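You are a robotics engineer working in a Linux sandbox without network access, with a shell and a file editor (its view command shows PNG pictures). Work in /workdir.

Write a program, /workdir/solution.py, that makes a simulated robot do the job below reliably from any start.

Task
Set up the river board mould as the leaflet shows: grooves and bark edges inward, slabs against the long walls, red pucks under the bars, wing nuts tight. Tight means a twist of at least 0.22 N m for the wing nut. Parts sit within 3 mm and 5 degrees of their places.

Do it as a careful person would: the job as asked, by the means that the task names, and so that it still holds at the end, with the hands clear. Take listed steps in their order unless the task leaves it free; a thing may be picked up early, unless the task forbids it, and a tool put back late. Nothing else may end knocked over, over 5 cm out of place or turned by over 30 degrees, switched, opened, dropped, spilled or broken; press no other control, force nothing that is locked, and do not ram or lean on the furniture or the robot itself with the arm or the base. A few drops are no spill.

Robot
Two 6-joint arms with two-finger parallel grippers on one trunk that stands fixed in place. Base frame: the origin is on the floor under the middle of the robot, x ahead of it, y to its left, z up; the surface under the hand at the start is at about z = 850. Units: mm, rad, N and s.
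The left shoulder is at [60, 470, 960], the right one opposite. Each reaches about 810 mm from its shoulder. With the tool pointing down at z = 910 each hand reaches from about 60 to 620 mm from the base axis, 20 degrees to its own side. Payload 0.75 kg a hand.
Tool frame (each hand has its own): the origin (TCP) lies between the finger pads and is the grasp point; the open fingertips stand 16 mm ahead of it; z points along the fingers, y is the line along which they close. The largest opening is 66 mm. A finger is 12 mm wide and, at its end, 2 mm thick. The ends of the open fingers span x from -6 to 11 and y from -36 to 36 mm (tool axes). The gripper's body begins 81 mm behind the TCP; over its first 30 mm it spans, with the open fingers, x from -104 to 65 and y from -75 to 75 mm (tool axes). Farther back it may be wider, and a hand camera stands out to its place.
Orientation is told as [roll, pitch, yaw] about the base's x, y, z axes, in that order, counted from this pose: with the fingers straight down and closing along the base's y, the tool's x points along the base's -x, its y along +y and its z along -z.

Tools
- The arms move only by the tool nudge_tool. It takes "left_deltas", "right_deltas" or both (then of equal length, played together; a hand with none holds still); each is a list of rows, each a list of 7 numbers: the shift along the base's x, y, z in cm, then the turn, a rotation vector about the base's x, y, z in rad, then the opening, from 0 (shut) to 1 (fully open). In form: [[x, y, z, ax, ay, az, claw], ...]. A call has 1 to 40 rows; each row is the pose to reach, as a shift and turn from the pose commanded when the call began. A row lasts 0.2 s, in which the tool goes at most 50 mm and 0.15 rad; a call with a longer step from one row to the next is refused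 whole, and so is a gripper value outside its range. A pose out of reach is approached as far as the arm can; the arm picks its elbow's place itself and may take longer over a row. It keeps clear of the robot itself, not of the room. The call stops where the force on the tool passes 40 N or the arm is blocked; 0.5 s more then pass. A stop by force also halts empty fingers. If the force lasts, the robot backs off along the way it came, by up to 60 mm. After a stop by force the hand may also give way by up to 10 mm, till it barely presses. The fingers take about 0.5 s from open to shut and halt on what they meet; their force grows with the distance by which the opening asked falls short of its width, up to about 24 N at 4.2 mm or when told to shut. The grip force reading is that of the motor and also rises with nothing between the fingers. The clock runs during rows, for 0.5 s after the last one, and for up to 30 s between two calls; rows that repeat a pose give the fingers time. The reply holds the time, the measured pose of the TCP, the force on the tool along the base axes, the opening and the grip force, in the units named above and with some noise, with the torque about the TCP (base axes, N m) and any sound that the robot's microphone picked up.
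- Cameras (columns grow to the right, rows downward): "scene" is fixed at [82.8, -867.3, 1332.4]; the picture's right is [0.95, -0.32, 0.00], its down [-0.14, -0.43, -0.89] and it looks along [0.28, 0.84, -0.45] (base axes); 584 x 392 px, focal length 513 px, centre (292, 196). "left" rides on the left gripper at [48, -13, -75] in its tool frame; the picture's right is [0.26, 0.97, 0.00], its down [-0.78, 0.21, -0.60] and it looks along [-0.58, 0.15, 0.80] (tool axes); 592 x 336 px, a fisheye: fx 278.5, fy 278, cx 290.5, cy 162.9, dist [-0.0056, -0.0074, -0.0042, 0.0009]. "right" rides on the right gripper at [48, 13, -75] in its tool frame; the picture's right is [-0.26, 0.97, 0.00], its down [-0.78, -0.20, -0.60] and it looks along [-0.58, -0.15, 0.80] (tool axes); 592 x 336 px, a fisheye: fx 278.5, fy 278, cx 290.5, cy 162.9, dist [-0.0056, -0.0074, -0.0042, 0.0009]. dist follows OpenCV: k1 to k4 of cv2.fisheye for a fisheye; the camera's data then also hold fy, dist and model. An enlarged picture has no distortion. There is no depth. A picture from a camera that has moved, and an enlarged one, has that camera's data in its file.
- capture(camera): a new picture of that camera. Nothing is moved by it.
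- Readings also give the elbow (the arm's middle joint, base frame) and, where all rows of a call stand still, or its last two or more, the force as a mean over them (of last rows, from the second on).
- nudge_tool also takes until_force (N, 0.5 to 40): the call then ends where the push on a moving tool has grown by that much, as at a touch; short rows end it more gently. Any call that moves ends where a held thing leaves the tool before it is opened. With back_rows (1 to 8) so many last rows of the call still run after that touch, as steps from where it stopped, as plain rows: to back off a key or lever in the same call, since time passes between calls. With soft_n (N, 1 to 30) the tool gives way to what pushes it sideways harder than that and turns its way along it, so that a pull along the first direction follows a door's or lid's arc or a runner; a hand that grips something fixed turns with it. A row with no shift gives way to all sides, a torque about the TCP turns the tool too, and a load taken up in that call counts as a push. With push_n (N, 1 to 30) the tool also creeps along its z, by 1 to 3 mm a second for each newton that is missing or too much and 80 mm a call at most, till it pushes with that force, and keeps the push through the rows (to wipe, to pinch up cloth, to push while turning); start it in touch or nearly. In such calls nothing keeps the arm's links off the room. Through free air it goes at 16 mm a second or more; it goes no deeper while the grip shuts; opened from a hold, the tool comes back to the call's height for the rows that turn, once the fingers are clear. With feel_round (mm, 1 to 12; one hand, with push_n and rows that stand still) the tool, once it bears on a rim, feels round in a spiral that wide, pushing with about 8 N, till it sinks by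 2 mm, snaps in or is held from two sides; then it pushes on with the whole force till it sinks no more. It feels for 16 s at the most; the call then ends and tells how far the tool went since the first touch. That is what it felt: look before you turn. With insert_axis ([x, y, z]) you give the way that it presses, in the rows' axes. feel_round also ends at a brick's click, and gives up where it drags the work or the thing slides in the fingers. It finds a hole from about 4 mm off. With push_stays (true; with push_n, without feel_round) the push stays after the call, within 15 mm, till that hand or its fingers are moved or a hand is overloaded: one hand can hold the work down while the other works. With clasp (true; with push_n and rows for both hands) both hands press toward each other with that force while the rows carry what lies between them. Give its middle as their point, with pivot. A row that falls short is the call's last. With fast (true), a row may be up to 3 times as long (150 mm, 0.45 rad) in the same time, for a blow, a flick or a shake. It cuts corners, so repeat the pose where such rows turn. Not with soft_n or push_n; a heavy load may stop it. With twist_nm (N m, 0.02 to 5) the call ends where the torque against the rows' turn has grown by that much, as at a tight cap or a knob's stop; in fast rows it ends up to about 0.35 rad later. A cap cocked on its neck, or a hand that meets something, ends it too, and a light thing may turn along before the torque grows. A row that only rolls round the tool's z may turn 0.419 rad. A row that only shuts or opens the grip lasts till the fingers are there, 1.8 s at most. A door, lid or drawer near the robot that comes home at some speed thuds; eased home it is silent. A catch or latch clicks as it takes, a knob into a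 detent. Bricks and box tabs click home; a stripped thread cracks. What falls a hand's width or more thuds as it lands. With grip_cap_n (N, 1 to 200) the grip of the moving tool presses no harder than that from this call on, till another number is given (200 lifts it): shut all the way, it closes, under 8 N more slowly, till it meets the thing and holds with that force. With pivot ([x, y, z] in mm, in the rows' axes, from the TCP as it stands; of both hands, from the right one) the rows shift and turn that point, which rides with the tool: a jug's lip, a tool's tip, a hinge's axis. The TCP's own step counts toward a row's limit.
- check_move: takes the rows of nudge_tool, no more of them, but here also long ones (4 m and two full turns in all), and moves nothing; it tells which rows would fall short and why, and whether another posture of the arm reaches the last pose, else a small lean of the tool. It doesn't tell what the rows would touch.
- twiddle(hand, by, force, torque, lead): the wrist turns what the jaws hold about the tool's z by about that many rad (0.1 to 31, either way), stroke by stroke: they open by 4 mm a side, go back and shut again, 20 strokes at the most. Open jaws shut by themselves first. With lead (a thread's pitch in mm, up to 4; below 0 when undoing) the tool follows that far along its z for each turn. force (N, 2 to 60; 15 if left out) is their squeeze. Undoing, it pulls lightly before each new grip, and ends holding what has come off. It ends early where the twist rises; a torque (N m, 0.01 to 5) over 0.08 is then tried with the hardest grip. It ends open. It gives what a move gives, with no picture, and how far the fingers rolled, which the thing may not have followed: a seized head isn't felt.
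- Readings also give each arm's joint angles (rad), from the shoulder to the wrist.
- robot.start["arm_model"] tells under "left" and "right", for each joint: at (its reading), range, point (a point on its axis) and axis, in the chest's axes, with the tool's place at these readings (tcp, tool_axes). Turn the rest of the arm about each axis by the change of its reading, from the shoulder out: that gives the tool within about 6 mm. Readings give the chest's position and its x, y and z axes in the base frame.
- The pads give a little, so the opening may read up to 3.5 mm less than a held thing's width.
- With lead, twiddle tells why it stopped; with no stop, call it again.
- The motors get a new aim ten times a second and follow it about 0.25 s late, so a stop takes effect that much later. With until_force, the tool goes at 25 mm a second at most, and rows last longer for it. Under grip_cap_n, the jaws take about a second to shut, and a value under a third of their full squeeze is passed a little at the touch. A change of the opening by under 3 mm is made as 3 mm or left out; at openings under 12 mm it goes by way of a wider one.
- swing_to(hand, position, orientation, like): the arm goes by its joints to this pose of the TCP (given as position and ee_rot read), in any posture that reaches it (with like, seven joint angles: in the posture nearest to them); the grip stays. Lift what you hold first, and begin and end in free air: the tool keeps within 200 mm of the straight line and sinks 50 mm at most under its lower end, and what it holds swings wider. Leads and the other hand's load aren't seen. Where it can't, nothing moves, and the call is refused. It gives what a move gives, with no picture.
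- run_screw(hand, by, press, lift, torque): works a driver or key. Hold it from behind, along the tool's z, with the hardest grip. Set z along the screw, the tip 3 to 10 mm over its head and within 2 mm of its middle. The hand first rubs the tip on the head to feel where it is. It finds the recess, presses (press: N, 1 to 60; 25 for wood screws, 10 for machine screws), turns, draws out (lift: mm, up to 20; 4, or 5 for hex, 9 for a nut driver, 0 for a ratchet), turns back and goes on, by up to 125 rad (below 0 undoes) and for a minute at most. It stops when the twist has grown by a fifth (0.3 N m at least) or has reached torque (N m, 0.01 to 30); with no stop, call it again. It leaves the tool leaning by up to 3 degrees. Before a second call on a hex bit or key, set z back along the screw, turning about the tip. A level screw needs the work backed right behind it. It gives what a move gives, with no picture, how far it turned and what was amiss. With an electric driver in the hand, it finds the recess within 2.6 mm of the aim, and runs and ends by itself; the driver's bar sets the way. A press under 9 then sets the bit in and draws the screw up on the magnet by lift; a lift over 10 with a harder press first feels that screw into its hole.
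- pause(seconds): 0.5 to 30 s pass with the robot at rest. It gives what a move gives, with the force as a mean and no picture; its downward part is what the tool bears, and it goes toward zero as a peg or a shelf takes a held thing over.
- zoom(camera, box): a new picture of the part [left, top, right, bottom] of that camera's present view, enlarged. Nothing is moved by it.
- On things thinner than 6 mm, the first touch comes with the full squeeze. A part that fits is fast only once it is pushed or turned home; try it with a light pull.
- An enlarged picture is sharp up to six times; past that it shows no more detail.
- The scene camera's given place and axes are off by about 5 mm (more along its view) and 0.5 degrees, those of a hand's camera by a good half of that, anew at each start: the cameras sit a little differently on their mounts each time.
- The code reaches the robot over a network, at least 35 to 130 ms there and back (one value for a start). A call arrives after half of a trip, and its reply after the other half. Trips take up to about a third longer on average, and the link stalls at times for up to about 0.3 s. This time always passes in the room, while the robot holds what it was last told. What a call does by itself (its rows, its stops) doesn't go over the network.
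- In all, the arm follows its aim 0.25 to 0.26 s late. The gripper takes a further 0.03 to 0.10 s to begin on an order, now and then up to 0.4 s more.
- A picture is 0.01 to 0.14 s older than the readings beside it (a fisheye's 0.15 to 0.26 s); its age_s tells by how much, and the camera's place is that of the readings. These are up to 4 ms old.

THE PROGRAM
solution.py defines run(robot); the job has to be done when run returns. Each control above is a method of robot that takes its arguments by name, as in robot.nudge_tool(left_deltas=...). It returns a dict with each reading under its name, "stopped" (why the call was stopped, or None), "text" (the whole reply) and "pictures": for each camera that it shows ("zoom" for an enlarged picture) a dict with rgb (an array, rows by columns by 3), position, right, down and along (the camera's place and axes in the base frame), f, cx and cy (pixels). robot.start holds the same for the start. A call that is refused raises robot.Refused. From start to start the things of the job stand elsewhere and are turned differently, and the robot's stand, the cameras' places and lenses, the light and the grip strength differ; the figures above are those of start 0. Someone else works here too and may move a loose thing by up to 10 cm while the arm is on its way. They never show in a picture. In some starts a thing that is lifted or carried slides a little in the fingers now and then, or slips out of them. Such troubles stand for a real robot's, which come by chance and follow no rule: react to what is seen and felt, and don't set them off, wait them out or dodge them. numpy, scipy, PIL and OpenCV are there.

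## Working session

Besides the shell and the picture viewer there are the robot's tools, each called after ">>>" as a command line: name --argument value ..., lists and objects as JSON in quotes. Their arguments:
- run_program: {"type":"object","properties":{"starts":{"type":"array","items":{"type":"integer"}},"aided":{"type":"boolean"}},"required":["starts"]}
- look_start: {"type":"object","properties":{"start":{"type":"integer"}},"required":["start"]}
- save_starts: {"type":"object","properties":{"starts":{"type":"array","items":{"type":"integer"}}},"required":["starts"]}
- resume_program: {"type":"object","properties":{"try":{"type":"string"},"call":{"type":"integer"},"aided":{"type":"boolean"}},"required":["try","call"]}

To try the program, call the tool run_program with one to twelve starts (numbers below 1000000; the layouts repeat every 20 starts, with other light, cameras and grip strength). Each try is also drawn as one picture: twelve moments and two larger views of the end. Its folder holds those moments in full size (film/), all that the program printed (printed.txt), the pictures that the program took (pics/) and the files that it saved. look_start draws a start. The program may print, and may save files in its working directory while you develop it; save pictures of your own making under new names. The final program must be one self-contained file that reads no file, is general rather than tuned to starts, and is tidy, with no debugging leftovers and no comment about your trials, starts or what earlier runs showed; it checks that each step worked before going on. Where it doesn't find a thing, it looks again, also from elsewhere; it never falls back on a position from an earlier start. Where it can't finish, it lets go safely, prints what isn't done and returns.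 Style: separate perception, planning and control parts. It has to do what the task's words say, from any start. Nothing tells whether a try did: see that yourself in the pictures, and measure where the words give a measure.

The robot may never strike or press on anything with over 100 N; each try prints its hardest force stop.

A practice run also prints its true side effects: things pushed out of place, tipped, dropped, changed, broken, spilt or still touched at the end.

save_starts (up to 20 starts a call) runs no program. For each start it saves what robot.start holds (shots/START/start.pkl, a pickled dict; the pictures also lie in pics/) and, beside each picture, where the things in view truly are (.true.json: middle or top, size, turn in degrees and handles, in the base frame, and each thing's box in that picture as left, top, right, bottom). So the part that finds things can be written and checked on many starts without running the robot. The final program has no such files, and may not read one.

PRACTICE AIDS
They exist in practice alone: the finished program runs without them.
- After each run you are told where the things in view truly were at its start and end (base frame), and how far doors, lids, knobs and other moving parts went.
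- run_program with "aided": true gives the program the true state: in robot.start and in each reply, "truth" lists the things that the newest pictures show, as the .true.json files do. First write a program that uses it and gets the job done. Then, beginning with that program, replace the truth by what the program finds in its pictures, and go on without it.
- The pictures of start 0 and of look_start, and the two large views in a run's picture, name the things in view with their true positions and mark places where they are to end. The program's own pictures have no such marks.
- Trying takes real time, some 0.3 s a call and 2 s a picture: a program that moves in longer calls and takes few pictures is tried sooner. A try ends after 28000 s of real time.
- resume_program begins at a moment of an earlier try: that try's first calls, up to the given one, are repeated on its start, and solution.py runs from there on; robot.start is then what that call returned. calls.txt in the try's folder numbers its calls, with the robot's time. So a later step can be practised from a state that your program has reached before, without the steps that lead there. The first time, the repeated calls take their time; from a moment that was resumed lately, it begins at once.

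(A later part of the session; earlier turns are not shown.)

```bash
cd /workdir && wc -l src/*.py && cat src/j_motion.py
```

```text
   105 src/a_geometry.py
   179 src/b_shapes.py
   157 src/c_parts.py
   278 src/d_vision.py
    13 src/devlog.py
   100 src/e_arm.py
   264 src/f_scene.py
   247 src/g_search.py
   134 src/h_space.py
   334 src/i_plan.py
   219 src/j_motion.py
    63 src/k_survey.py
   346 src/l_work.py
   132 src/m_refind.py
    94 src/n_nuts.py
   180 src/o_job.py
  2845 total
from i_plan import *
# ======================================================================================
# Control 1: moving one arm and taking its pictures
# ======================================================================================

DEAD_BAND = np.array([3.0, 17.0, 4.0, 3.0, 6.0, 3.0]) * 1e-3
SLACK = np.array([0.6, 1.0, 1.0, 1.5, 1.5, 2.0]) * 1e-3
OWN_SAG = np.array([0.0, 2.8, 1.5, 0.0, 7.0, 0.0]) * 1e-3
COMPLIANCE = np.array([8.5, 10.0, 5.0, 8.0, 10.0, 10.0]) * 1e-3
MOST_ROWS, MOST_BIAS = 40, 0.03


class Setback(Exception):
    """A step didn't work, and has to be planned anew."""


def row_lengths(chain, path):
    """The steps along a path of joint angles, as shares of what one row may do."""
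    poses = chain.forward(np.array(path))
    turns = Rotation.from_matrix(poses[1:, :3, :3] @ np.swapaxes(poses[:-1, :3, :3], 1, 2)).magnitude()
    rolls = ~np.diff(path, axis=0)[:, :5].any(1)
    return np.maximum(np.linalg.norm(np.diff(poses[:, :3, 3], axis=0), axis=1) / 50, turns / np.where(rolls, 0.41, 0.15))


def paced(chain, path, speed):
    """Rows of joint angles along a path, easing in and out. Speed is the share of a row's limit.
    A stretched arm goes slower, as its force reading is easily upset."""
    slowness = np.maximum(speed / np.maximum(1.25 * path[1:, 2] ** 2, 0.12), 1)
    travelled = np.r_[0, np.cumsum(row_lengths(chain, path) * slowness + 1e-6)]
    for count in itertools.count(1):
        pace = np.minimum(np.minimum(np.arange(count), np.arange(count)[::-1]) + 1, 3)
        if pace.max() / pace.sum() * travelled[-1] <= speed:
            stations = np.cumsum(pace) / pace.sum() * travelled[-1]
            return np.array([np.interp(stations, travelled, column) for column in path.T]).T


class Arm:
    """The joints rest anywhere within a dead band round their command, so the command leads
    each joint by the band on the side that it is to move to. It also makes up for a load that it bears."""

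    def __init__(self, robot, scene, hand):
        self.robot, self.scene, self.hand, self.chain = robot, scene, hand, hand.chain
        self.claw, self.bearing, self.reply, self.parked = 1.0, False, robot.start, False
        self.bias = self.anchored_bias = np.zeros(6)
        self.resync()

    def sag(self, angles):
        """How far the joints rest beyond their command, under the weight of the arm and its load."""
        return self.hand.own_torques(angles) * OWN_SAG + self.hand.load_torques(angles) * COMPLIANCE * self.bearing

    def resync(self):
        """Start afresh from where the arm rests. Its command is then known only roughly."""
        self.aim, self.side, self.doubt, self.adrift = self.hand.angles, np.zeros(6), 0.005 ** 2, True
        self.command = self.aim - 0.85 * self.sag(self.aim)

    def anchor(self):
        """In free air, make a command that is known only roughly the true one."""
        if self.adrift:
            self.adrift, self.bias = False, self.anchored_bias
            T, name = self.chain.forward(self.command), self.hand.name
            angles = Rotation.from_matrix(T[:3, :3] @ TOOL_DOWN.T).as_euler('xyz')
            if self.take(self.robot.swing_to(hand=name, position=T[:3, 3].tolist(), orientation=angles.tolist(),
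                                             like=list(self.reply[name + '_joint angles']))):
                self.resync()

    def take(self, reply):
        self.reply = reply
        for hand in self.scene.hands:
            hand.read(reply)
        self.scene.follow_hands()
        return reply['stopped']

    def send(self, commands, **options):
        """Play commanded joint angles as rows. Returns whether a stop that the options ask for came."""
        self.parked, path = False, np.array([self.command, *commands])
        poses = self.chain.forward(path)
        poses = [poses[0]] + [blend(A, B, share) for A, B, length in zip(poses, poses[1:], row_lengths(self.chain, path))
                              for share in np.linspace(0, 1, int(length * 1.03) + 2)[1:]]
        for first in range(0, len(poses) - 1, MOST_ROWS):
            deltas = [[*(step_between(poses[first], T) * np.repeat([0.1, 1], 3)).tolist(), float(self.claw)]
                      for T in poses[first + 1:first + 1 + MOST_ROWS]]
            if self.take(self.robot.nudge_tool(**{self.hand.name + '_deltas': deltas}, **options)):
                self.resync()
                if not options:
                    raise Setback(self.reply['stopped'])
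                return True
        self.command = path[-1]
        record(self)
        return False

    def follow(self, rows, free=True, hold=1, **options):
        """Lead the joints through rows of wanted angles. A free move teaches the arm its bias and
        ends in the middle of the dead band, where nothing creeps. Other moves go on from the last aim."""
        rows = np.array(rows)
        turning = start = self.hand.angles if free else self.aim
        leads = []
        for row in rows:
            moving = np.abs(row - turning) > SLACK
            self.side, turning = np.where(moving, np.sign(row - turning), self.side), np.where(moving, row, turning)
            leads.append(DEAD_BAND * self.side)
        commands = list(rows + self.bias - self.sag(rows) + leads)
        if self.send(commands + commands[-1:] * hold + [commands[-1] - 0.8 * leads[-1]] * free, **options):
            return True
        self.aim = rows[-1]
        if free:
            self.doubt += (0.003 * norm(rows[-1] - start)) ** 2 + 0.001 ** 2
            gain = self.doubt / (self.doubt + 0.003 ** 2)
            learned = np.clip(self.bias + gain * (rows[-1] - self.hand.angles), -MOST_BIAS, MOST_BIAS) - self.bias
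            self.bias, self.doubt = self.bias + learned, self.doubt * (1 - gain)
            self.anchored_bias = self.anchored_bias if self.adrift else self.bias
            self.adrift |= np.abs(rows[-1] - self.hand.angles).max() > 2 * MOST_BIAS
            self.aim, self.side = rows[-1] - learned + 0.2 * leads[-1], np.zeros(6)
        return False

    def glide(self, path, speed=0.7, **options):
        """Go along a path of joint angles."""
        path = [self.hand.angles if options.get('free', True) else self.aim, *path]
        dense = np.vstack([np.linspace(a, b, int(norm(b - a) / 0.05) + 2)[:-1] for a, b in zip(path, path[1:])] + path[-1:])
        return self.follow(paced(self.chain, dense, speed), **options)

    def through(self, poses, speed=0.2, **options):
        """Take the tool straight from pose to pose."""
        path, start = [], self.hand.tool if options.get('free', True) else self.hand.tool_at(self.aim)
        for T in poses:
            step = step_between(start, T)
            path += list(stepped(start, np.linspace(0, 1, int(norm(step * np.repeat([1, 150], 3)) / 15) + 2)[1:, None] * step))
            start = T
        return self.glide(self.reachable(np.array(path)), speed, **options)

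    def dip(self, depth):
        """Lower the tool by the shoulder alone, which keeps it best in line."""
        self.follow([self.aim + np.eye(6)[1] * depth / norm((self.hand.tool[:3, 3] - self.chain.shoulder)[:2])], free=False, hold=2)

    def roll(self, angle, step=0.39, wait=0, **options):
        """Turn the tool about its own axis by the last joint alone, after so many rows for the fingers."""
        turns = np.outer(np.r_[np.zeros(wait), np.linspace(0, angle, int(abs(angle) / step) + 2)[1:]], np.eye(6)[5])
        self.aim = self.aim + turns[-1]
        return self.send(self.command + turns, **options)

    def slide(self, direction, most, lag=3.5, first=2.5):
        """Go on in a direction till the tool stays behind its aim, as at a touch. Returns how far the aim went."""
        start, origin = self.hand.tool_at(self.aim), self.hand.tool[:3, 3]
        for way in np.arange(max(first, lag), most + lag + 2.5, 2.5):
            self.through([shifted(start, direction * way)], 0.1, free=False)
            gone = (self.hand.tool[:3, 3] - origin) @ direction
            trace('      slide', way, round(gone, 1))
            if way - gone > lag:
                break
        way = min(way, gone + 1.5)
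        self.through([shifted(start, direction * way)], 0.1, free=False)
        return way

    def relax(self):
        """Stop pressing on what the tool touches."""
        self.aim, self.side = self.hand.angles, np.zeros(6)
        self.follow([self.aim], free=False)

    def reachable(self, T):
        """Joint angles for tool poses, kept within the joints' ranges."""
        return np.clip(self.hand.angles + wrap(self.hand.angles_for(T) - self.hand.angles), *self.chain.limits)

    def rise(self, height, speed=0.2, **options):
        return self.glide(raised_angles(self.hand, np.tile(self.hand.angles, (4, 1)), np.linspace(0, height, 5)[1:]), speed, **options)

    def misses(self, T, points):
        """How far points of the tool are from where they would be with the tool at T."""
        return apply(T, points) - apply(self.hand.tool, points)

    def home_in(self, T, tolerance, points=TIP[None], height=1.5, tries=6):
        """Correct until points of the tool are over their places at the pose T. Returns False if
        something keeps the tool from coming down."""
        bias, unmade, misses = self.bias, 0, self.misses(T, points)
        for attempt in range(tries):
            slack, turn = 1 + attempt / tries / 2, norm(step_between(self.hand.tool, T)[3:])
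            trace('      home', attempt, misses.ravel(), round(turn / DEG, 1))
            if np.linalg.norm(misses[:, :2], axis=1).max() < tolerance * slack and np.abs(misses[:, 2]).max() < height * slack \
                    and turn < 1.2 * DEG * slack:
                break
            self.follow([self.reachable(T)])
            wanted, misses = -misses[:, 2].mean(), self.misses(T, points)
            unmade = unmade + wanted if -misses[:, 2].mean() > max(0.8 * wanted, height) else 0
            if unmade > 12:
                self.bias = bias
                self.relax()
                return False
        return True

    @property
    def twist(self):
        """The torque with which the tool turns something clockwise about its own axis."""
        return -np.dot(self.reply[self.hand.name + '_moment'], self.hand.tool[:3, 2])

    def set_opening(self, opening, **options):
        self.claw = np.clip(opening / FULL_OPENING, 0, 1)
        return self.send([self.command] * 2, **options)

    def shoot_wide(self):
        return Shot(self.hand, self.robot.zoom(camera=self.hand.name, box=[100, 0, 492, 220])['pictures']['zoom'])

    def shoot(self, points, least=130):
        """An enlarged picture that shows these points, at least so many pixels to each side."""
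        lens, local = self.hand.lens, apply(inv(self.hand.tool @ self.hand.mount), np.atleast_2d(points))
        off_axis = np.arctan2(np.linalg.norm(local[:, :2], axis=1), local[:, 2])
        size = np.array(lens['rgb'].shape[1::-1])
        pixels = np.clip(unit(local[:, :2]) * off_axis[:, None] * lens['f'] + [lens['cx'], lens['cy']],
                         [size[0] * 0.15, 0], [size[0] * 0.85, size[1]])
        middle = (pixels.min(0) + pixels.max(0)) / 2
        half = np.maximum(np.ptp(pixels, axis=0) / 2 + 10, least)
        box = np.r_[np.maximum(middle - half, 0), np.minimum(middle + half, size)]
        reply = self.robot.zoom(camera=self.hand.name, box=box.tolist())
        return Shot(self.hand, reply['pictures']['zoom'])

    @property
    def parking(self):
        return self.chain.inverse(pose(self.chain.shoulder * [1, 1.02, 1] + [200, 0, 140], TOOL_DOWN))

    def park(self, path=()):
        self.glide([*path, self.parking])
        self.parked = True
```

```bash
cd /workdir && cat src/l_work.py
```

```text
from k_survey import *
# ======================================================================================
# Control 3: looking, travelling, picking up and putting down
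# ======================================================================================


class Lost(Setback):
    """A part isn't where it was thought to be."""

    def __init__(self, part):
        super().__init__(f'lost a {part.name}')
        self.part = part

    def __reduce__(self):  # dev
        return Lost, (self.part,)  # dev


def squared_up(grip, point, closing, play):
    """A part's pose in the tool's frame once the pads have centred it and turned it square, but for
    some play about its length."""
    closing, point = grip[:3, :3] @ closing, apply(grip, point)
    turn = rotvec(rot_between(closing, EY * np.sign(closing[1])))
    turn -= grip[:3, 0] * np.clip(turn @ grip[:3, 0], -play, play)
    return shifted(turned(grip, rot(turn), point), -EY * point[1])


def slack(part, size):
    """The covariance and pivot of a step that a part may have made, in the fingers or on what it stands on."""
    if part.hand:
        turns = [0.4 if part.kind is LONG else 0.1, 1.5 if part.shape.radius > 50 else 3, 0.1]
        return spread(np.array([1.2, 0.03, 1.2]) * size, np.array(turns) * size), TIP
    return spread([size, size, 0], [0, 0, size * 50 / part.shape.radius]), apply(part.T, part.shape.centre)


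def slips(part):
    """Larger steps that a part is apt to make, in its own frame: turns and slides in the fingers, or a nut's spin."""
    if part.hand:
        swings = np.array([0, 6, -6, 12, -12, 20, -20]) * (1 if part.shape.radius > 50 else 2)
        turns = [rot(np.array([roll, swing, 0]) * DEG) for swing in swings for roll in ((0, 7, -7, 14, -14) if part.kind is LONG else (0,))]
        grips = [turned(part.grip, R, TIP) for R in turns] + [shifted(part.grip, step) for step in box_corners((-5, 0, 5), (0,), (0, 5))]
        return inv(part.grip) @ np.array(grips)
    return pose(R=axis_turns(2, np.arange(0, 180, 9 if part.kind is NUT and part.T[2, 2] > 0.9 else 180) * DEG))


class Worker:
    def __init__(self, scene, arms):
        self.scene, self.arms, self.plate = scene, {arm.hand: arm for arm in arms}, scene.plate
        self.taken_at, self.taken_width, self.mould_checked, self.supports = None, 0, False, {}

    def relief(self):
        return Relief(self.scene.board, [part for part in self.scene.parts if not part.hand])

    def jostled(self, size):
        """Allow for the mould's having been pushed by about size mm."""
        self.scene.loosen(self.plate, *slack(self.plate, size))
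        for part in self.scene.parts:
            if part.place:
                self.scene.loosen(part, *slack(part, min(size / 4, 0.3)))

    def loaded_arm(self):
        return next((arm for arm in self.arms.values() if arm.hand.part), None)

    def fitted(self, shot, part):
        """A fit without the other parts that the shot doesn't bear out, and the support of the given part."""
        fit = self.scene.fit(shot, fingers=shot.opening > 5, wide=True)
        fit.supports = {p: evenly_supported(fit, twin) for p, twin in fit.twins.items() if fit.support(twin)[1] >= 12}
        astray = [fit.twins[p] for p, support in fit.supports.items() if support < 0.25 and p is not part]
        fit.supports = {p: support for p, support in fit.supports.items() if fit.support(fit.twins[p])[1] >= 40}
        if astray:
            fit.leave_out(astray)
        trace('   fit', shot.hand.name, np.round(fit.support(), 2), fit.strayed()[:6] * [1, 1, 1, 57, 57, 57], [f'{p.name} {s:.2f}' for p, s in fit.supports.items()])
        return fit, evenly_supported(fit, fit.twins[part]) if part in fit.twins else 0.0

    def doubts_mould(self):
        """Whether the last picture should have shown the mould, and didn't."""
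        return max((support for part, support in self.supports.items() if part.place or part is self.plate), default=1) < 0.5

    def likeliest_slip(self, shot, part, T):
        """The slip from the pose T after which the shot bears a part out best."""
        steps, others, supports = slips(part), [p for p in self.scene.parts if p is not part], []
        covariance, pivot = slack(part, 1.5)
        axes = own_axes(part.hand.tool) @ lever(pivot, part.grip[:3, 3]) if part.hand else lever(pivot, part.at)
        for step in steps:
            body = Body(part.name, part.shape, T @ step)
            fit = Fit([shot], [body], [body], axes @ covariance @ axes.T + spread(0.2, 0.1), others).settle((5, 2))
            supports.append(evenly_supported(fit, body))
        trace('   slips', np.round(supports, 2))
        return steps[np.argmax(supports)]

    def observe(self, arm, part, size, points=None, least=0.4):
        """Learn from a picture of a part that may have moved by about size mm. Where that doesn't
        fit, wider steps and slips are tried. Returns whether the part was seen."""
        corners = apply(part.T, part.shape.corners)
        shot = arm.shoot(corners if points is None else np.vstack([corners, points]), 110)
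        before, grip, was, best = self.scene.catch_up(shot), part.grip, part.T, None
        for size, slipped in [(size, False), *[(2, True)] * (len(slips(part)) > 1), (4, False)]:
            step = self.likeliest_slip(shot, part, best[0].twins.get(part, part).T) if slipped else np.eye(4)
            self.scene.covariance, part.T, part.grip = before.copy(), was @ step, grip @ step if part.hand else None
            self.scene.loosen(part, *slack(part, size))
            if size > 3:
                self.scene.loosen_hand(arm.hand, spread(0.8, 0.2))
            fit, support = self.fitted(shot, part)
            if best is None or support > best[1] + 0.1:
                best = fit, support, self.scene.covariance, part.T, part.grip
            if best[1] > (0.6 if slipped or part.kind is NUT else 0.66):
                break
        fit, support, self.scene.covariance, part.T, part.grip = best
        self.supports = fit.supports
        if support > least:
            self.scene.accept(fit)
            trace('   saw', part.name, round(support, 2), step_between(was, part.T) * [1, 1, 1, 57, 57, 57])
        snapshot(shot.refresh(), self.scene.parts + shot.screens, 'see')
        return support > least

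    def travel(self, arm, goal, opening=None, gap=22):
        """Go over everything to the joint angles goal, once the other arm is out of the way."""
        relief = self.relief()
        for other in self.arms.values():
            if other is not arm and not other.parked:
                self.park(other)
        arm.anchor()
        arm.claw = arm.claw if opening is None else opening / FULL_OPENING
        arm.glide(route(arm.hand, relief, goal, tool_cloud(arm.hand, opening), gap), 0.55 if arm.hand.part else 0.75, hold=2)

    def park(self, arm):
        arm.anchor()
        arm.park(route(arm.hand, self.relief(), arm.parking, tool_cloud(arm.hand))[:-1])

    def hover_height(self, arm, tool, opening, gap):
        return max(self.relief().rise(apply(tool, tool_cloud(arm.hand, opening)), 9), 0) + gap

    def hover(self, arm, tool, opening, gap):
        """The joint angles at which the tool is clear of everything, over the given pose."""
        return raised_angles(arm.hand, arm.hand.angles_for(tool), self.hover_height(arm, tool, opening, gap))

    def pick(self, move):
        arm, hand, part = self.arms[move.hand], move.hand, move.part
        small = part.shape.radius < 50
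        self.travel(arm, self.hover(arm, part.T @ move.grasp, move.opening, 22), move.opening)
        expected = part.T
        if not self.observe(arm, part, 0.7, least=0.4 if part.setbacks else 0.52):
            raise Lost(part)
        if norm(step_between(expected, part.T) * np.repeat([1, part.shape.radius * bool(part.kind.period)], 3)) > 6:
            raise Setback('the part lies otherwise than planned for')
        tool = part.T @ turned(move.grasp, rot_z(0 if part.kind.period else -step_between(expected, part.T)[5]), np.zeros(3))
        height = self.hover_height(arm, tool, move.opening, 12)
        arm.home_in(hand.tool_at(self.hover(arm, tool, move.opening, 12)), 2.5, height=7, tries=4)
        arm.through([lifted(tool, 1)])
        if not arm.home_in(tool, 1.2 if small else 2.0, height=1.5 if small else 2.5, tries=5):
            trace('   blocked')
            raise Lost(part)
        if part.kind is WASHER and self.relief().rise(apply(tool, gripper_clouds(round(move.opening))[0]), 0) > -1:
            arm.dip(3)
        skew = np.arcsin(min(norm(np.cross(part.T[:3, :3] @ move.closing, hand.tool[:3, 1])), 1)) / DEG
        arm.set_opening(0)
        trace('   shut', hand.opening, move.width, 'skew', round(skew, 1))
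        if abs(hand.opening - move.width + 0.5) > 3.5:
            arm.set_opening(move.opening)
            raise Lost(part)
        play = (6 + 3 * max(hand.opening - move.width - 0.2, 0)) * DEG if skew > 5 else 0
        self.scene.attach(part, hand, squared_up(inv(hand.tool) @ part.T, move.point, move.closing, play))
        wobble = 1.5 if small else 0.4
        self.scene.loosen(part, spread([1 + skew / 15, 0.4, 1 + skew / 12], [wobble + skew / 7, 1 + skew / 10, wobble + skew / 20]), TIP)
        arm.bearing, self.taken_at, self.taken_width = True, hand.tool, hand.opening
        arm.rise(height + 10)
        self.check_load(arm, 1)

    def holds(self, arm):
        return abs(arm.hand.opening - self.taken_width) < 5

    def check_load(self, arm, slip, points=None):
        """See how the held part sits, as it may have slid in the fingers."""
        part = arm.hand.part
        if not self.holds(arm) or not self.observe(arm, part, slip, points):
            raise Lost(part)

    def put(self, place, stopovers=None):
        """Put the held part in its place, or else down in one of the given poses."""
        arm = self.loaded_arm()
        hand, part = arm.hand, arm.hand.part
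        way, entry = WAYS[part.kind], place.entry if place else 10
        T, cost = best_release(hand, self.relief(), place.poses(self.plate.T) if place else alike(part.kind, stopovers).reshape(-1, 4, 4), entry + 5)
        trace('   release cost', cost)
        if not np.isfinite(cost):
            raise Setback('the grip does not suit the place')
        local = inv(self.plate.T) @ T
        targets = apply(lifted(T, entry), way.keys)
        over = hand.tool_at(self.hover(arm, T @ inv(part.grip), None, 18))
        if place:
            over = lookout(hand, over, targets)
        self.travel(arm, self.hover(arm, over, None, max(0, 18 + self.relief().rise(apply(over, tool_cloud(hand)), 9))))
        self.check_load(arm, 1, targets)
        if place and self.doubts_mould() and not self.mould_checked:
            self.jostled(5)
            self.check_load(arm, 0.3, targets)
            if self.doubts_mould():
                raise Lost(self.plate)
        self.mould_checked = False
        if place and part.kind is not PUCK:
            self.lead_in(arm, place, local)
        else:
            tool = lifted(self.plate.T @ local, 4) @ inv(part.grip)
            arm.through([hand.tool_at(self.hover(arm, tool, None, 10)), lifted(tool, 3)])
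            self.check_load(arm, 0.3)
            arm.home_in(lifted(self.plate.T @ local, 3) @ inv(part.grip), way.tolerance if place else 2.5, apply(part.grip, way.keys), 1.7, 8)
        self.set_down(arm, local, 1.5 if place and part.kind is not PUCK else 6)
        self.let_go(arm, place, local)

    def sinking(self, arm, T):
        """How far both ends of the held part are below where they would be at the pose T."""
        part = arm.hand.part
        misses = arm.misses(T @ inv(part.grip), apply(part.grip, WAYS[part.kind].keys))
        trace('      misses', misses.ravel())
        return misses[:, 2].min()

    def lead_in(self, arm, place, local):
        """Start the held part into its place."""
        hand, part, way = arm.hand, arm.hand.part, WAYS[arm.hand.part.kind]

        def entry():
            return lifted(self.plate.T @ local, place.entry)

        def tool(row, signs):
            return way.pose(entry(), row, *signs) @ inv(part.grip)

        choices = sorted(itertools.product((1, -1), repeat=2), key=lambda signs: strain(hand.chain, hand.angles_for(tool(way.start, signs))))
        for attempt in range(3):
            signs = choices[(attempt + 3 * part.setbacks) // 2 % 3]
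            arm.through([hand.tool_at(self.hover(arm, tool(way.start, signs), None, 6)), lifted(tool(way.start, signs), 2)])
            self.check_load(arm, 0.3)
            arm.home_in(tool(way.start, signs), way.tolerance, apply(part.grip, way.keys), tries=8)
            if len(way.steps):
                self.wedge_in(arm, way, functools.partial(tool, signs=signs))
            else:
                self.peg_in(arm, entry())
            self.jostled(0.7)
            self.check_load(arm, 1)
            if self.sinking(arm, entry()) > (8 if len(way.steps) else 3):
                return
            arm.relax()
            arm.rise(max(self.sinking(arm, entry()), 0) + 12)
            self.check_load(arm, 1)
        raise Setback('found no way in')

    def peg_in(self, arm, entry):
        """Press the held part lightly on the studs, and rub it round on them if it doesn't sink."""
        arm.dip((4 if arm.hand.part.kind is WASHER else 6) - self.sinking(arm, entry))
        if 2 < self.sinking(arm, entry) < 4.5:
            arm.dip(4)
        if arm.hand.part.kind is NUT:
            arm.through([turned(arm.hand.tool_at(arm.aim), rot_z(-30 * DEG), entry[:3, 3])], 0.5, free=False)
        if self.sinking(arm, entry) < 4.5:
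            pressed = arm.hand.tool_at(arm.aim)
            arm.through([*shifted(pressed, np.array(SPIRAL)), lifted(pressed, -2)], 0.06, free=False, hold=2)

    def wedge_in(self, arm, way, tool):
        """Dip one corner of the held part into the gap, slide it up to the sides, and level it."""
        row = way.start
        for step in way.steps:
            if step[2:].any():
                row = row + step
                arm.through([tool(row)], 0.08, free=False)
            else:
                row = row + unit(step) * arm.slide(unit((tool(row + step) - tool(row))[:3, 3]), norm(step))

    def set_down(self, arm, local, early):
        """Lower the held part straight down to the height of the pose local in the mould's frame, or as
        far as the fingers can go with it. It may come to rest so many mm early."""
        hand, part, T = arm.hand, arm.hand.part, self.plate.T @ local
        T = stepped(T, step_between(T, part.T) * [1, 1, 0, 0, 0, 1])
        fingers = apply(T @ inv(part.grip), gripper_clouds(round(hand.opening + 7))[0])
        T, last = lifted(T, np.clip(self.relief().rise(fingers, 1.5) + 1, 0, 8)), -np.inf
        if part.kind is not PUCK:
            arm.through([T @ inv(part.grip)], 0.15, free=False)
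        arm.bearing = False
        for depth in (1, 4, 7, 10):
            if part.kind is PUCK:
                arm.dip(-self.sinking(arm, T))
            else:
                arm.through([lifted(T, -depth) @ inv(part.grip)], 0.1, free=False)
            if self.sinking(arm, T) <= -1.5:
                self.check_load(arm, 1)
            sunk = self.sinking(arm, T)
            if sunk > -1.5 or -early < sunk < last + 0.7:
                return
            last = sunk
        raise Setback('the part does not go down')

    def let_go(self, arm, place, local):
        hand, part = arm.hand, arm.hand.part
        arm.relax()
        self.scene.detach(part)
        self.scene.set_level(part, self.plate.T @ local)
        self.jostled(0.4)
        if place:
            play, T = WAYS[part.kind].play, self.plate.T @ local
            T = T if part.shape.radius > 50 else pose(T[:3, 3], part.T[:3, :3])
            self.scene.fix(part, self.plate, place, part.T if play > 1 else T, play)
        arm.set_opening(hand.opening + 7)
        arm.rise(self.hover_height(arm, hand.tool, None, 25))
        if not self.observe(arm, part, 0 if place else 1.5):
            raise Lost(part)
        trace('   placed', step_between(local, inv(self.plate.T) @ part.T) * [1, 1, 1, 57, 57, 57])

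    def put_back(self, arm):
        """Let go of a part whose pose in the fingers isn't known, low over the spot that it was taken from."""
        hand, part = arm.hand, arm.hand.part
        tool = lifted(self.taken_at, 3 if part.shape.radius > 50 else 9)
        self.travel(arm, self.hover(arm, tool, None, 30), gap=22 + part.shape.radius / 4)
        arm.home_in(hand.tool_at(self.hover(arm, tool, None, 30)), 4, height=10, tries=2)
        arm.through([tool], 0.1)
        self.drop(arm)

    def drop(self, arm):
        """Open the fingers and take it that the hand is empty."""
        self.scene.detach(arm.hand.part)
        arm.bearing = False
        arm.set_opening(max(arm.hand.opening + 8, 14))
        arm.rise(50)

    def push(self, slab):
        """Push a slab towards its long wall, with shut fingers at its bark."""
        plan = plan_push(self.scene.hands, self.relief(), self.plate.T, slab)
        if plan is None:
            raise Setback('no hand reaches the bark')
        hand, tool, direction, gap, away = plan
        arm, grip = self.arms[hand], inv(slab.T) @ tool
        self.travel(arm, self.hover(arm, tool, 50, 18), 50)
        if not self.observe(arm, slab, 0.3):
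            raise Lost(slab)
        tool = slab.T @ grip
        arm.set_opening(0)
        arm.home_in(hand.tool_at(self.hover(arm, tool, 0, 10)), 2.5, height=7, tries=4)
        arm.through([tool])
        arm.home_in(tool, 2.5, height=2.5, tries=3)
        origin = hand.tool[:3, 3]
        arm.slide(direction, gap + away + 4, lag=5.5, first=gap + away - 6)
        pushed = (hand.tool[:3, 3] - origin) @ direction
        arm.through([shifted(hand.tool, -4 * direction)])
        arm.rise(self.hover_height(arm, hand.tool, 50, 25))
        arm.set_opening(50)
        self.scene.fix(slab, self.plate, slab.place, self.plate.T @ shifted(slab.place.T, slab.place.offset / SLAB_GAP * np.clip(gap + away - 6 - pushed, 0.3, gap)), 1.5)
        self.jostled(1.2)
        if not self.observe(arm, slab, 1):
            raise Lost(slab)
        trace('   pushed', pushed, slab_gaps(self.plate.T, slab))
```

```bash
cd /workdir && cat src/k_survey.py src/m_refind.py src/n_nuts.py src/o_job.py
```

```text
from j_motion import *
# ======================================================================================
# Control 2: the first look round
# ======================================================================================

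FIRST_LOOKS = [(400, -40, 0), (400, -20, 80), (470, -120, 0), (400, 60, 30), (330, -100, -30)]
BOARD_LOOKS = {'right': [(130, 190, 300, 45), (300, 140, 300, 0), (420, 150, 260, 0), (430, 10, 260, 0), (400, 30, 280, -70),
                         (270, -20, 320, 0)],
               'left': [(0, 0, 320, 0), (-20, 20, 300, -80), (-60, 190, 300, -50), (-270, 170, 320, 0), (-240, 0, 320, 0),
                        (-350, 60, 320, -80), (-460, -20, 320, 0), (-480, 170, 320, 0), (-600, 60, 320, 0), (-560, 80, 320, 75)]}
SEARCH_ORDER = [LONG, CLAMP, WALNUT_SLAB, ASH_SLAB, PUCK, END, WASHER, NUT]


class Survey:
    def __init__(self, scene, arms):
        self.scene, self.arms, self.shots = scene, arms, []

    def look(self, arm, target, distance, yaw):
        for goal in viewpoints(arm.hand, target, distance, yaw * DEG)[:1]:
            with contextlib.suppress(Setback):
                arm.glide([goal], hold=2)
        self.shots.append(arm.shoot_wide())
        learn(self.scene, self.shots[-1], [], fingers=True)

    def refreshed(self):
        return [shot.refresh() for shot in self.shots]

    def settle_on_plate(self, shots):
        for shot in shots:
            if len(Edges(shot.refresh(), [self.scene.plate])) > 120:
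                self.scene.accept(self.scene.fit(shot, wide=True), trust=False)
                learn(self.scene, shot)

    def run(self):
        left, right = self.arms
        left.park()
        for count, (x, y, yaw) in enumerate(FIRST_LOOKS, 1):
            self.look(right, np.array([x, y, TABLE_Z + 20]), 320, yaw)
            if count >= 3:
                score, T = find_plate(self.refreshed())
                trace('plate', score, T[:3, 3], heading(T[:3, 0]) / DEG)
                if score > 0.5:
                    break
        self.scene.plate = self.scene.add(Part(BASE_PLATE, T), spread([25, 25, 0.02], [0.02, 0.02, 5]))
        self.settle_on_plate(self.shots)
        for arm in (right, left):
            for x, y, distance, yaw in BOARD_LOOKS[arm.hand.name]:
                self.look(arm, apply(self.scene.board, (x, y, -10)), distance, yaw)
                self.settle_on_plate(self.shots[-1:])
            arm.park()
        self.find_parts()

    def find_parts(self):
        board = self.scene.board[2, 3] + BOARD_TOP
        for kind in SEARCH_ORDER:
            xs, ys = ((-720, 490), (-110, 260)) if kind is END else BOARD
            region = apply(self.scene.board, box_corners(xs, ys, (0,)))
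            for body in seek(kind, self.refreshed(), region, [board + h for h in kind.heights], list(self.scene.parts), kind.count):
                part = Part(kind, body.T)
                self.scene.add(part, resting_spread(part))
            if kind in (ASH_SLAB, WASHER):
                for shot in self.shots:
                    learn(self.scene, shot)
from l_work import *
# ======================================================================================
# Control 4: looking for parts that have gone astray
# ======================================================================================


def fallen(kind, T, relief):
    """The pose in which a part comes to rest if it is let fall from T."""
    up = np.abs(T[2, :3]).argmax()
    centre = apply(T, kind.shape.centre)
    T = turned(T, rot_between(T[:3, up] * np.sign(T[2, up]), EZ), centre)
    points = apply(T, kind.shape.cloud)
    points[:, 2] = relief.at(points) - (points[:, 2] - points[:, 2].min())
    planes = ConvexHull(np.vstack([points, centre - 900 * EZ]), qhull_options='QJ').equations
    planes = planes[planes[:, 2] > 0.3]
    heights = -(planes[:, :2] @ centre[:2] + planes[:, 3]) / planes[:, 2]
    T = turned(T, rot_between(EZ, planes[heights.argmin(), :3]), centre)
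    return lifted(T, relief.rise(apply(T, kind.shape.cloud), 0))


class Finder:
    def __init__(self, worker):
        self.worker, self.scene, self.plate = worker, worker.scene, worker.plate
        self.best_supports = {}

    def look(self, target, distance, yaw, arm=None):
        """A wide picture of a point, by the given arm or else by the nearer one."""
        arm = arm or min(self.worker.arms.values(), key=lambda arm: norm(arm.chain.shoulder - target) + 80 * arm.parked)
        goals = viewpoints(arm.hand, target, distance, yaw * DEG)
        if not goals:
            return []
        self.worker.travel(arm, goals[0], FULL_OPENING)
        shot = arm.shoot_wide()
        fit = self.worker.fitted(shot, None)[0]
        self.worker.supports = fit.supports
        if fit.support()[0] > 0.45:
            self.scene.accept(fit)
            for part, support in fit.supports.items():
                self.best_supports[part] = max(support, self.best_supports.get(part, 0))
        snapshot(shot.refresh(), self.scene.parts + shot.screens, 'look')
        return [shot]

    def strays(self):
        """The loose parts that the looks since the last call should have shown, and didn't."""
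        supports, self.best_supports = self.best_supports, {}
        return [part for part in self.scene.parts if supports.get(part, 1) < 0.25 and not part.place and part is not self.plate]

    def check_mould(self):
        """Look the mould over, as it may have been pushed. The bare plate is sought anew if need be."""
        shots = []
        for size, yaw in ((4, 0), (8, 80), (8, -50), (12, 30), (12, -80)):
            self.worker.jostled(size)
            shots += self.look(self.plate.at, 300, yaw)
            if not self.worker.doubts_mould():
                self.worker.mould_checked = True
                return True
            if len(shots) > 1 and not any(part.place for part in self.scene.parts):
                board, self.plate.T = self.scene.board, find_plate([shot.refresh() for shot in shots], self.plate.at[2])[1]
                self.scene.board_on_plate = inv(self.plate.T) @ board
        return False

    def levels(self, kind, region):
        """The heights that a part may lie on within a region."""
        board = self.scene.board[2, 3] + BOARD_TOP
        low, high = region.min(0), region.max(0)
        heights = self.worker.relief().at(box_corners(np.linspace(low[0], high[0], 40), np.linspace(low[1], high[1], 40), (0,)))
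        mould = [self.plate.at[2] + z for z in (0, SLAB_HEIGHT, LONG_WALL[2], BAR_TOP, TABLE_TOP)]
        return [board + h for h in kind.heights] + [z for z in mould if (np.abs(heights - z) < 1.5).mean() > 0.004]

    def take_in(self, bodies, kind, shots):
        parts = [Part(kind, body.T) for body in bodies]
        for part in parts:
            self.scene.add(part, resting_spread(part))
            trace('   found', part.name, part.at, heading(part.T[:3, 0]) / DEG, part.T[:3, 2])
        for shot in shots if parts else []:
            fit = self.worker.fitted(shot, parts[0])[0]
            if fit.support()[0] > 0.45:
                self.scene.accept(fit)
        return parts

    def where_it_fell(self, kind, T, shots):
        """The best of the poses that a part may have come to after a fall from T, if the shots bear it out."""
        relief, random, results = self.worker.relief(), np.random.default_rng(0), []
        for scatter in np.linspace(0, 1, 24):
            step = random.normal(size=6) * scatter * [10, 10, 0, 0, 0, 8 / kind.shape.radius]
            rolled = turned(T, rot(T[:3, 0] * random.choice([0, 0, 0, 1, -1]) * np.pi / 2), apply(T, kind.shape.centre))
            results.append(tried(kind, fallen(kind, stepped(rolled, step), relief), shots, self.scene.parts, 3))
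        return max(results, key=lambda result: result[0])

    def where_it_belongs(self, lost, places, shots):
        """The poses that a part may have in the places next to it, and how well the shots bear them out."""
        poses = [lost.T @ step for step in slips(lost)] if lost.place else []
        for place in places:
            if place.kind is lost.kind and not lost.place and norm(apply(self.plate.T, place.T[:3, 3])[:2] - lost.at[:2]) < 45:
                poses += list(place.poses(self.plate.T)[:12 if lost.kind is NUT else 1])
        results = [tried(lost.kind, T, shots, self.scene.parts, 0.5) for T in poses]
        return [(support + 0.1, body) for support, body in results]

    def refind(self, lost, vacant):
        """Look for a part round where it was last known to be. Returns it in a list, if it is found."""
        kind, centre = lost.kind, apply(lost.T, lost.shape.centre)
        self.scene.remove(lost)
        centre[2] = self.worker.relief().at(centre) + 10
        region = np.c_[circle(135, 16, centre[:2]), np.zeros(16)]
        shots, distance = [], 330 if kind.shape.radius > 50 else 260
        for looks in ([(0, 0, 0), (0, 0, 80)], [(60, 70, 0), (-70, 60, -70), (-60, -70, 0), (70, -60, 70)]):
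            shots += [shot for x, y, yaw in looks for shot in self.look(centre + [x, y, 0], distance, yaw)]
            shots = [shot.refresh() for shot in shots]
            results = [(tried(kind, body.T, shots, self.scene.parts, 1)[0], body)
                       for body in seek(kind, shots, region, self.levels(kind, region), list(self.scene.parts), 1)]
            results += self.where_it_belongs(lost, vacant, shots)
            if all(support < 0.75 for support, _ in results):
                results.append(self.where_it_fell(kind, lost.T, shots))
            support, body = max(results, key=lambda result: result[0])
            trace('   refind', [round(r[0], 2) for r in results])
            if support > (0.7 if len(looks) == 2 else 0.55):
                found = self.take_in([body], kind, shots)
                found[0].setbacks = lost.setbacks
                return found
        return []

    def sweep(self, kind, count, attempt):
        """Look over the whole board for so many more parts of a kind."""
        shots = []
        for arm in reversed(self.worker.arms.values()):
            for x, y, distance, yaw in BOARD_LOOKS[arm.hand.name]:
                shots += self.look(apply(self.scene.board, (x + 30 * attempt, y - 25 * attempt, 0)), distance - 40, yaw + 25 * attempt, arm)
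            region = apply(self.scene.board, box_corners((-720, 560), (-130, 260), (0,)))
            bodies = seek(kind, [shot.refresh() for shot in shots], region, self.levels(kind, region), list(self.scene.parts), count)
            if self.take_in(bodies, kind, shots):
                return True
        return False
from m_refind import *
# ======================================================================================
# Control 5: running the wing nuts down, with the fingers as a fork round the hub
# ======================================================================================

PITCH, MOST_STROKES = 1.25, 24
TOUCH_TWIST, TIGHT_TWIST = 0.25, 0.55
FORK_GAP, FORK_CLEAR = 22.0, 53.0
FORK_POINT, NUT_POINT = np.array([0.0, 0.0, 9.0]), np.array([0.0, 0.0, 16.0])
STROKE_END, WINGS_FREE, WINGS_DRIVEN = 1.9, 0.15, 0.8


def wing_angle(hand, angles, nut):
    """By how much a nut's wings are behind the tool's x, for a tool that turns clockwise."""
    return wrap(heading(nut.T[:3, 0]) - heading(hand.tool_at(angles)[:3, 0]), np.pi)


def fork_angles(hand, nut):
    """The joint angles at which a stroke on a nut starts, and their cost. The last joint's axis passes
    through the nut as steeply as it can, and the wings stand clear of the fingers."""
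    leans, point = np.arange(0, 30, 1.0) * DEG, apply(nut.T, NUT_POINT)
    R = rot_z(heading(point - hand.chain.shoulder)) @ axis_turns(1, -leans) @ TOOL_DOWN
    angles = hand.angles_for(pose(point - R @ FORK_POINT, R))
    costs = strain(hand.chain, angles) + 25 * leans ** 2
    best = angles[costs.argmin()]
    best[5] = wrap(best[5] + WINGS_FREE - wing_angle(hand, best, nut) + 1.1, np.pi) - 1.1
    return best, costs.min()


class Screwing:
    """Half a turn at each stroke: the fingers close to a fork and roll, then open and roll back."""

    def __init__(self, worker, nut):
        self.worker, self.nut = worker, nut
        self.hand = min(worker.arms, key=lambda hand: fork_angles(hand, nut)[1])
        self.arm = worker.arms[self.hand]

    @property
    def start(self):
        return self.hand.tool_at(fork_angles(self.hand, self.nut)[0])

    @property
    def height(self):
        """How far the nut is over its seat."""
        return misplacement(self.worker.plate.T, self.nut, self.nut.place)[2]

    def approach(self):
        worker, arm = self.worker, self.arm
        worker.travel(arm, worker.hover(arm, self.start, FORK_CLEAR, 15), FORK_CLEAR)
        if not worker.observe(arm, self.nut, 0.3):
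            raise Lost(self.nut)
        arm.through([self.start])

    def pull(self):
        """Turn on in small steps till the twist at rest is well over what counts as tight."""
        for _ in range(14):
            if self.arm.twist > TIGHT_TWIST or self.hand.angles[5] > self.hand.chain.limits[1, 5] - 0.15:
                break
            self.arm.roll(0.08)
            trace('      pull', round(self.hand.angles[5], 3), round(self.arm.twist, 2))
        return self.arm.twist > TIGHT_TWIST

    def stroke(self):
        """Returns whether the nut has come tight."""
        arm, hand, nut = self.arm, self.hand, self.nut
        miss = arm.misses(self.start, FORK_POINT)
        if norm(miss[:2]) > 2 or abs(miss[2]) > 3 or abs(wing_angle(hand, hand.angles, nut) - WINGS_FREE) > 0.3:
            arm.home_in(self.start, 1.5, FORK_POINT[None], 2.5, 3)
        driven_from = hand.angles[5] + WINGS_DRIVEN - wing_angle(hand, hand.angles, nut)
        arm.claw = FORK_GAP / FULL_OPENING
        stopped = arm.roll(STROKE_END - hand.angles[5], 0.39 if self.height > 1.6 else 0.18, wait=2, twist_nm=TOUCH_TWIST)
        tight = stopped and self.height < 2 and self.pull()
        turn = max(hand.angles[5] - driven_from, 0)
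        nut.T = lifted(nut.T @ pose(R=rot_z(-turn)), -min(turn * PITCH / (2 * np.pi), max(self.height, 0)))
        self.worker.scene.loosen(nut, spread([0, 0, 0.4], [0, 0, 8]))
        arm.claw = FORK_CLEAR / FULL_OPENING
        arm.roll(-0.4 if tight else fork_angles(hand, nut)[0][5] - hand.angles[5], wait=2)
        trace('   stroke', stopped, tight, round(turn, 2), round(self.height, 2))
        return tight

    def run(self):
        self.approach()
        for _ in range(MOST_STROKES):
            tight = self.stroke()
            if tight or not self.worker.observe(self.arm, self.nut, 0):
                self.arm.rise(45)
                self.worker.jostled(1)
                if not self.worker.observe(self.arm, self.nut, 0.3):
                    raise Lost(self.nut)
                self.nut.tight = tight and self.height < 1.2
                if self.nut.tight:
                    return
                self.approach()
        raise Setback('a nut does not run down')
from n_nuts import *
# ======================================================================================
# The job
# ======================================================================================

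MOST_SETBACKS, MOST_ACTIONS = 14, 60
PLACE_SHIFT, PLACE_TURN = 3.0, 5 * DEG


class Unfinished(Exception):
    """The job can't be taken any further."""


class Job:
    def __init__(self, robot):
        self.robot, self.scene, self.steps = robot, Scene(robot.start), leaflet()
        self.arms = [Arm(robot, self.scene, hand) for hand in self.scene.hands]
        self.worker = self.finder = None
        self.at_mould, self.lost = False, []

    def begin(self):
        Survey(self.scene, self.arms).run()
        self.worker = Worker(self.scene, self.arms)
        self.finder = Finder(self.worker)

    def occupant(self, place):
        return next((part for part in self.scene.parts if part.place is place), None)

    def vacant(self, places):
        return [place for place in places if not self.occupant(place)]

    def loose(self, kind):
        return [part for part in self.scene.parts if part.kind is kind and not part.place]

    def adopt(self, part, places):
        """Take a part that was found again as placed, if it lies in one of the places."""
        for place in places:
            step = misplacement(self.scene.plate.T, part, place)
            step[:3] -= place.offset * np.clip(step[:3] @ place.offset / max(place.offset @ place.offset, 1), 0, 1.3)
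            if place.kind is part.kind and norm(step[:3]) < PLACE_SHIFT and norm(step[3:]) < (PLACE_TURN if part.shape.radius > 50 else 12 * DEG):
                self.scene.fix(part, self.scene.plate, place, part.T, WAYS[part.kind].play)

    def bring(self, vacant):
        """Make one move that takes a part to, or nearer to, one of the vacant places."""
        kind = vacant[0].kind
        vacant = [place for place in vacant if place.kind is kind]
        if not self.loose(kind) and not any(self.finder.sweep(kind, len(vacant), attempt) for attempt in range(3)):
            raise Unfinished(f'no {kind.name} was found')
        move = Planner(self.scene, kind, vacant).next_move()
        if move is None:
            trace('   no plan')
            raise Lost(self.loose(kind)[0])
        trace('=== move', move.part.name, move.hand.name, 'place' if move.place else 'stop', round(move.cost, 1), move.point, 'lean', round(np.arccos(-(move.part.T @ move.grasp)[2, 2]) / DEG))
        try:
            self.worker.pick(move)
            self.at_mould = bool(move.place)
            self.worker.put(move.place, move.stopover)
        except Setback:
            move.part.setbacks += 1
            raise

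    def advance(self, places):
        """Do the next thing that a step of the leaflet still needs. Returns False if it needs nothing."""
        mould, self.at_mould = self.scene.plate.T, True
        for part in filter(None, map(self.occupant, places)):
            allowed = min(1.8 + 0.25 * part.place.retouches, PLACE_SHIFT)
            if part.kind in (ASH_SLAB, WALNUT_SLAB) and slab_gaps(mould, part).max() > allowed - 0.3:
                part.place.retouches += 1
                self.worker.push(part)
                return True
            if part.kind is PUCK and norm(misplacement(mould, part, part.place)[:2]) > allowed:
                part.place.retouches += 1
                self.scene.free(part)
            if part.kind is NUT and not part.tight:
                Screwing(self.worker, part).run()
                return True
        vacant, self.at_mould = self.vacant(places), False
        if vacant:
            self.bring(vacant)
        return bool(vacant)

    def unload(self, gently):
        """Get both hands empty and clear. A held part is set down properly if it can be seen in the
        fingers, and else let go of where it was taken from."""
        worker = self.worker
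        for arm in self.arms:
            if not arm.parked:
                arm.relax()
        arm = worker.loaded_arm()
        if arm:
            part = arm.hand.part
            self.lost.append(part)
            if arm.hand.opening < 1:
                worker.drop(arm)
            else:
                arm.rise(worker.hover_height(arm, arm.hand.tool, None, 15))
                if gently and worker.holds(arm) and worker.observe(arm, part, 3):
                    worker.put(None, stopovers(self.scene, part))
                    self.lost = [other for other in self.lost if other is not part]
                else:
                    worker.put_back(arm)
        for arm in self.arms:
            if not arm.parked:
                arm.rise(worker.hover_height(arm, arm.hand.tool, None, 15))

    def recover(self, places, in_a_row):
        """Clear up after a setback, and find what was lost or moved in it."""
        self.worker.jostled(1.5)
        self.unload(in_a_row < 3 and self.scene.plate not in self.lost)
        if self.at_mould and not self.finder.check_mould():
            raise Unfinished('the mould was not found again')
        self.at_mould = False
        self.finder.strays()
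        for _ in range(2):
            for part in self.lost:
                if part in self.scene.parts and part is not self.scene.plate:
                    for found in self.finder.refind(part, self.vacant(places)):
                        self.adopt(found, self.vacant(places))
            self.lost = self.finder.strays()
        self.lost = []

    def complete(self, places):
        """Do one step of the leaflet."""
        count = in_a_row = 0
        for _ in range(MOST_ACTIONS):
            checkpoint('s', (self, places, in_a_row))
            try:
                if in_a_row:
                    self.recover(places, in_a_row)
                    in_a_row = 0
                elif not self.advance(places):
                    return
            except (Setback, self.robot.Refused) as setback:
                trace('!!! SETBACK', setback)
                self.lost += [setback.part] if isinstance(setback, Lost) else []
                count, in_a_row = count + 1, in_a_row + 1
                if count > MOST_SETBACKS:
                    break
        raise Unfinished(f'a {places[0].kind.name} would not go in place')

    def faults(self):
        """What isn't as the leaflet shows."""
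        for place in itertools.chain(*self.steps):
            part = self.occupant(place)
            step = part and misplacement(self.scene.plate.T, part, place)
            if not part or norm(step[:3]) > PLACE_SHIFT or norm(step[3:]) > PLACE_TURN:
                yield f'a {place.kind.name} is not in its place'
            elif part.kind is NUT and not part.tight:
                yield 'a wing nut is not tight'

    def finish(self):
        """Leave the hands empty and clear, after a last look at the mould."""
        self.unload(False)
        for yaw in (0, 80):
            self.finder.look(self.scene.plate.at, 300, yaw)
        for arm in self.arms:
            if not arm.parked:
                self.worker.park(arm)

    def run(self):
        try:
            self.begin()
            for places in self.steps:
                self.complete(places)
        except Exception as reason:
            trace('CRASH', __import__('traceback').format_exc())
            print('Stopped:', reason)
        for _ in range(3 if self.worker else 0):
            try:
                self.finish()
                break
            except (Setback, self.robot.Refused) as reason:
                print('While clearing up:', reason)
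        faults = sorted(set(self.faults()))
        trace('FINAL', faults, *[f'\n   FINAL {p.name} {misplacement(self.scene.plate.T, p, p.place) * [1, 1, 1, 57, 57, 57]}' for p in self.scene.parts if p.place])
        print(f'Not done: {"; ".join(faults)}.' if faults else 'The mould is set up.')


def run(robot):
    Job(robot).run()
```

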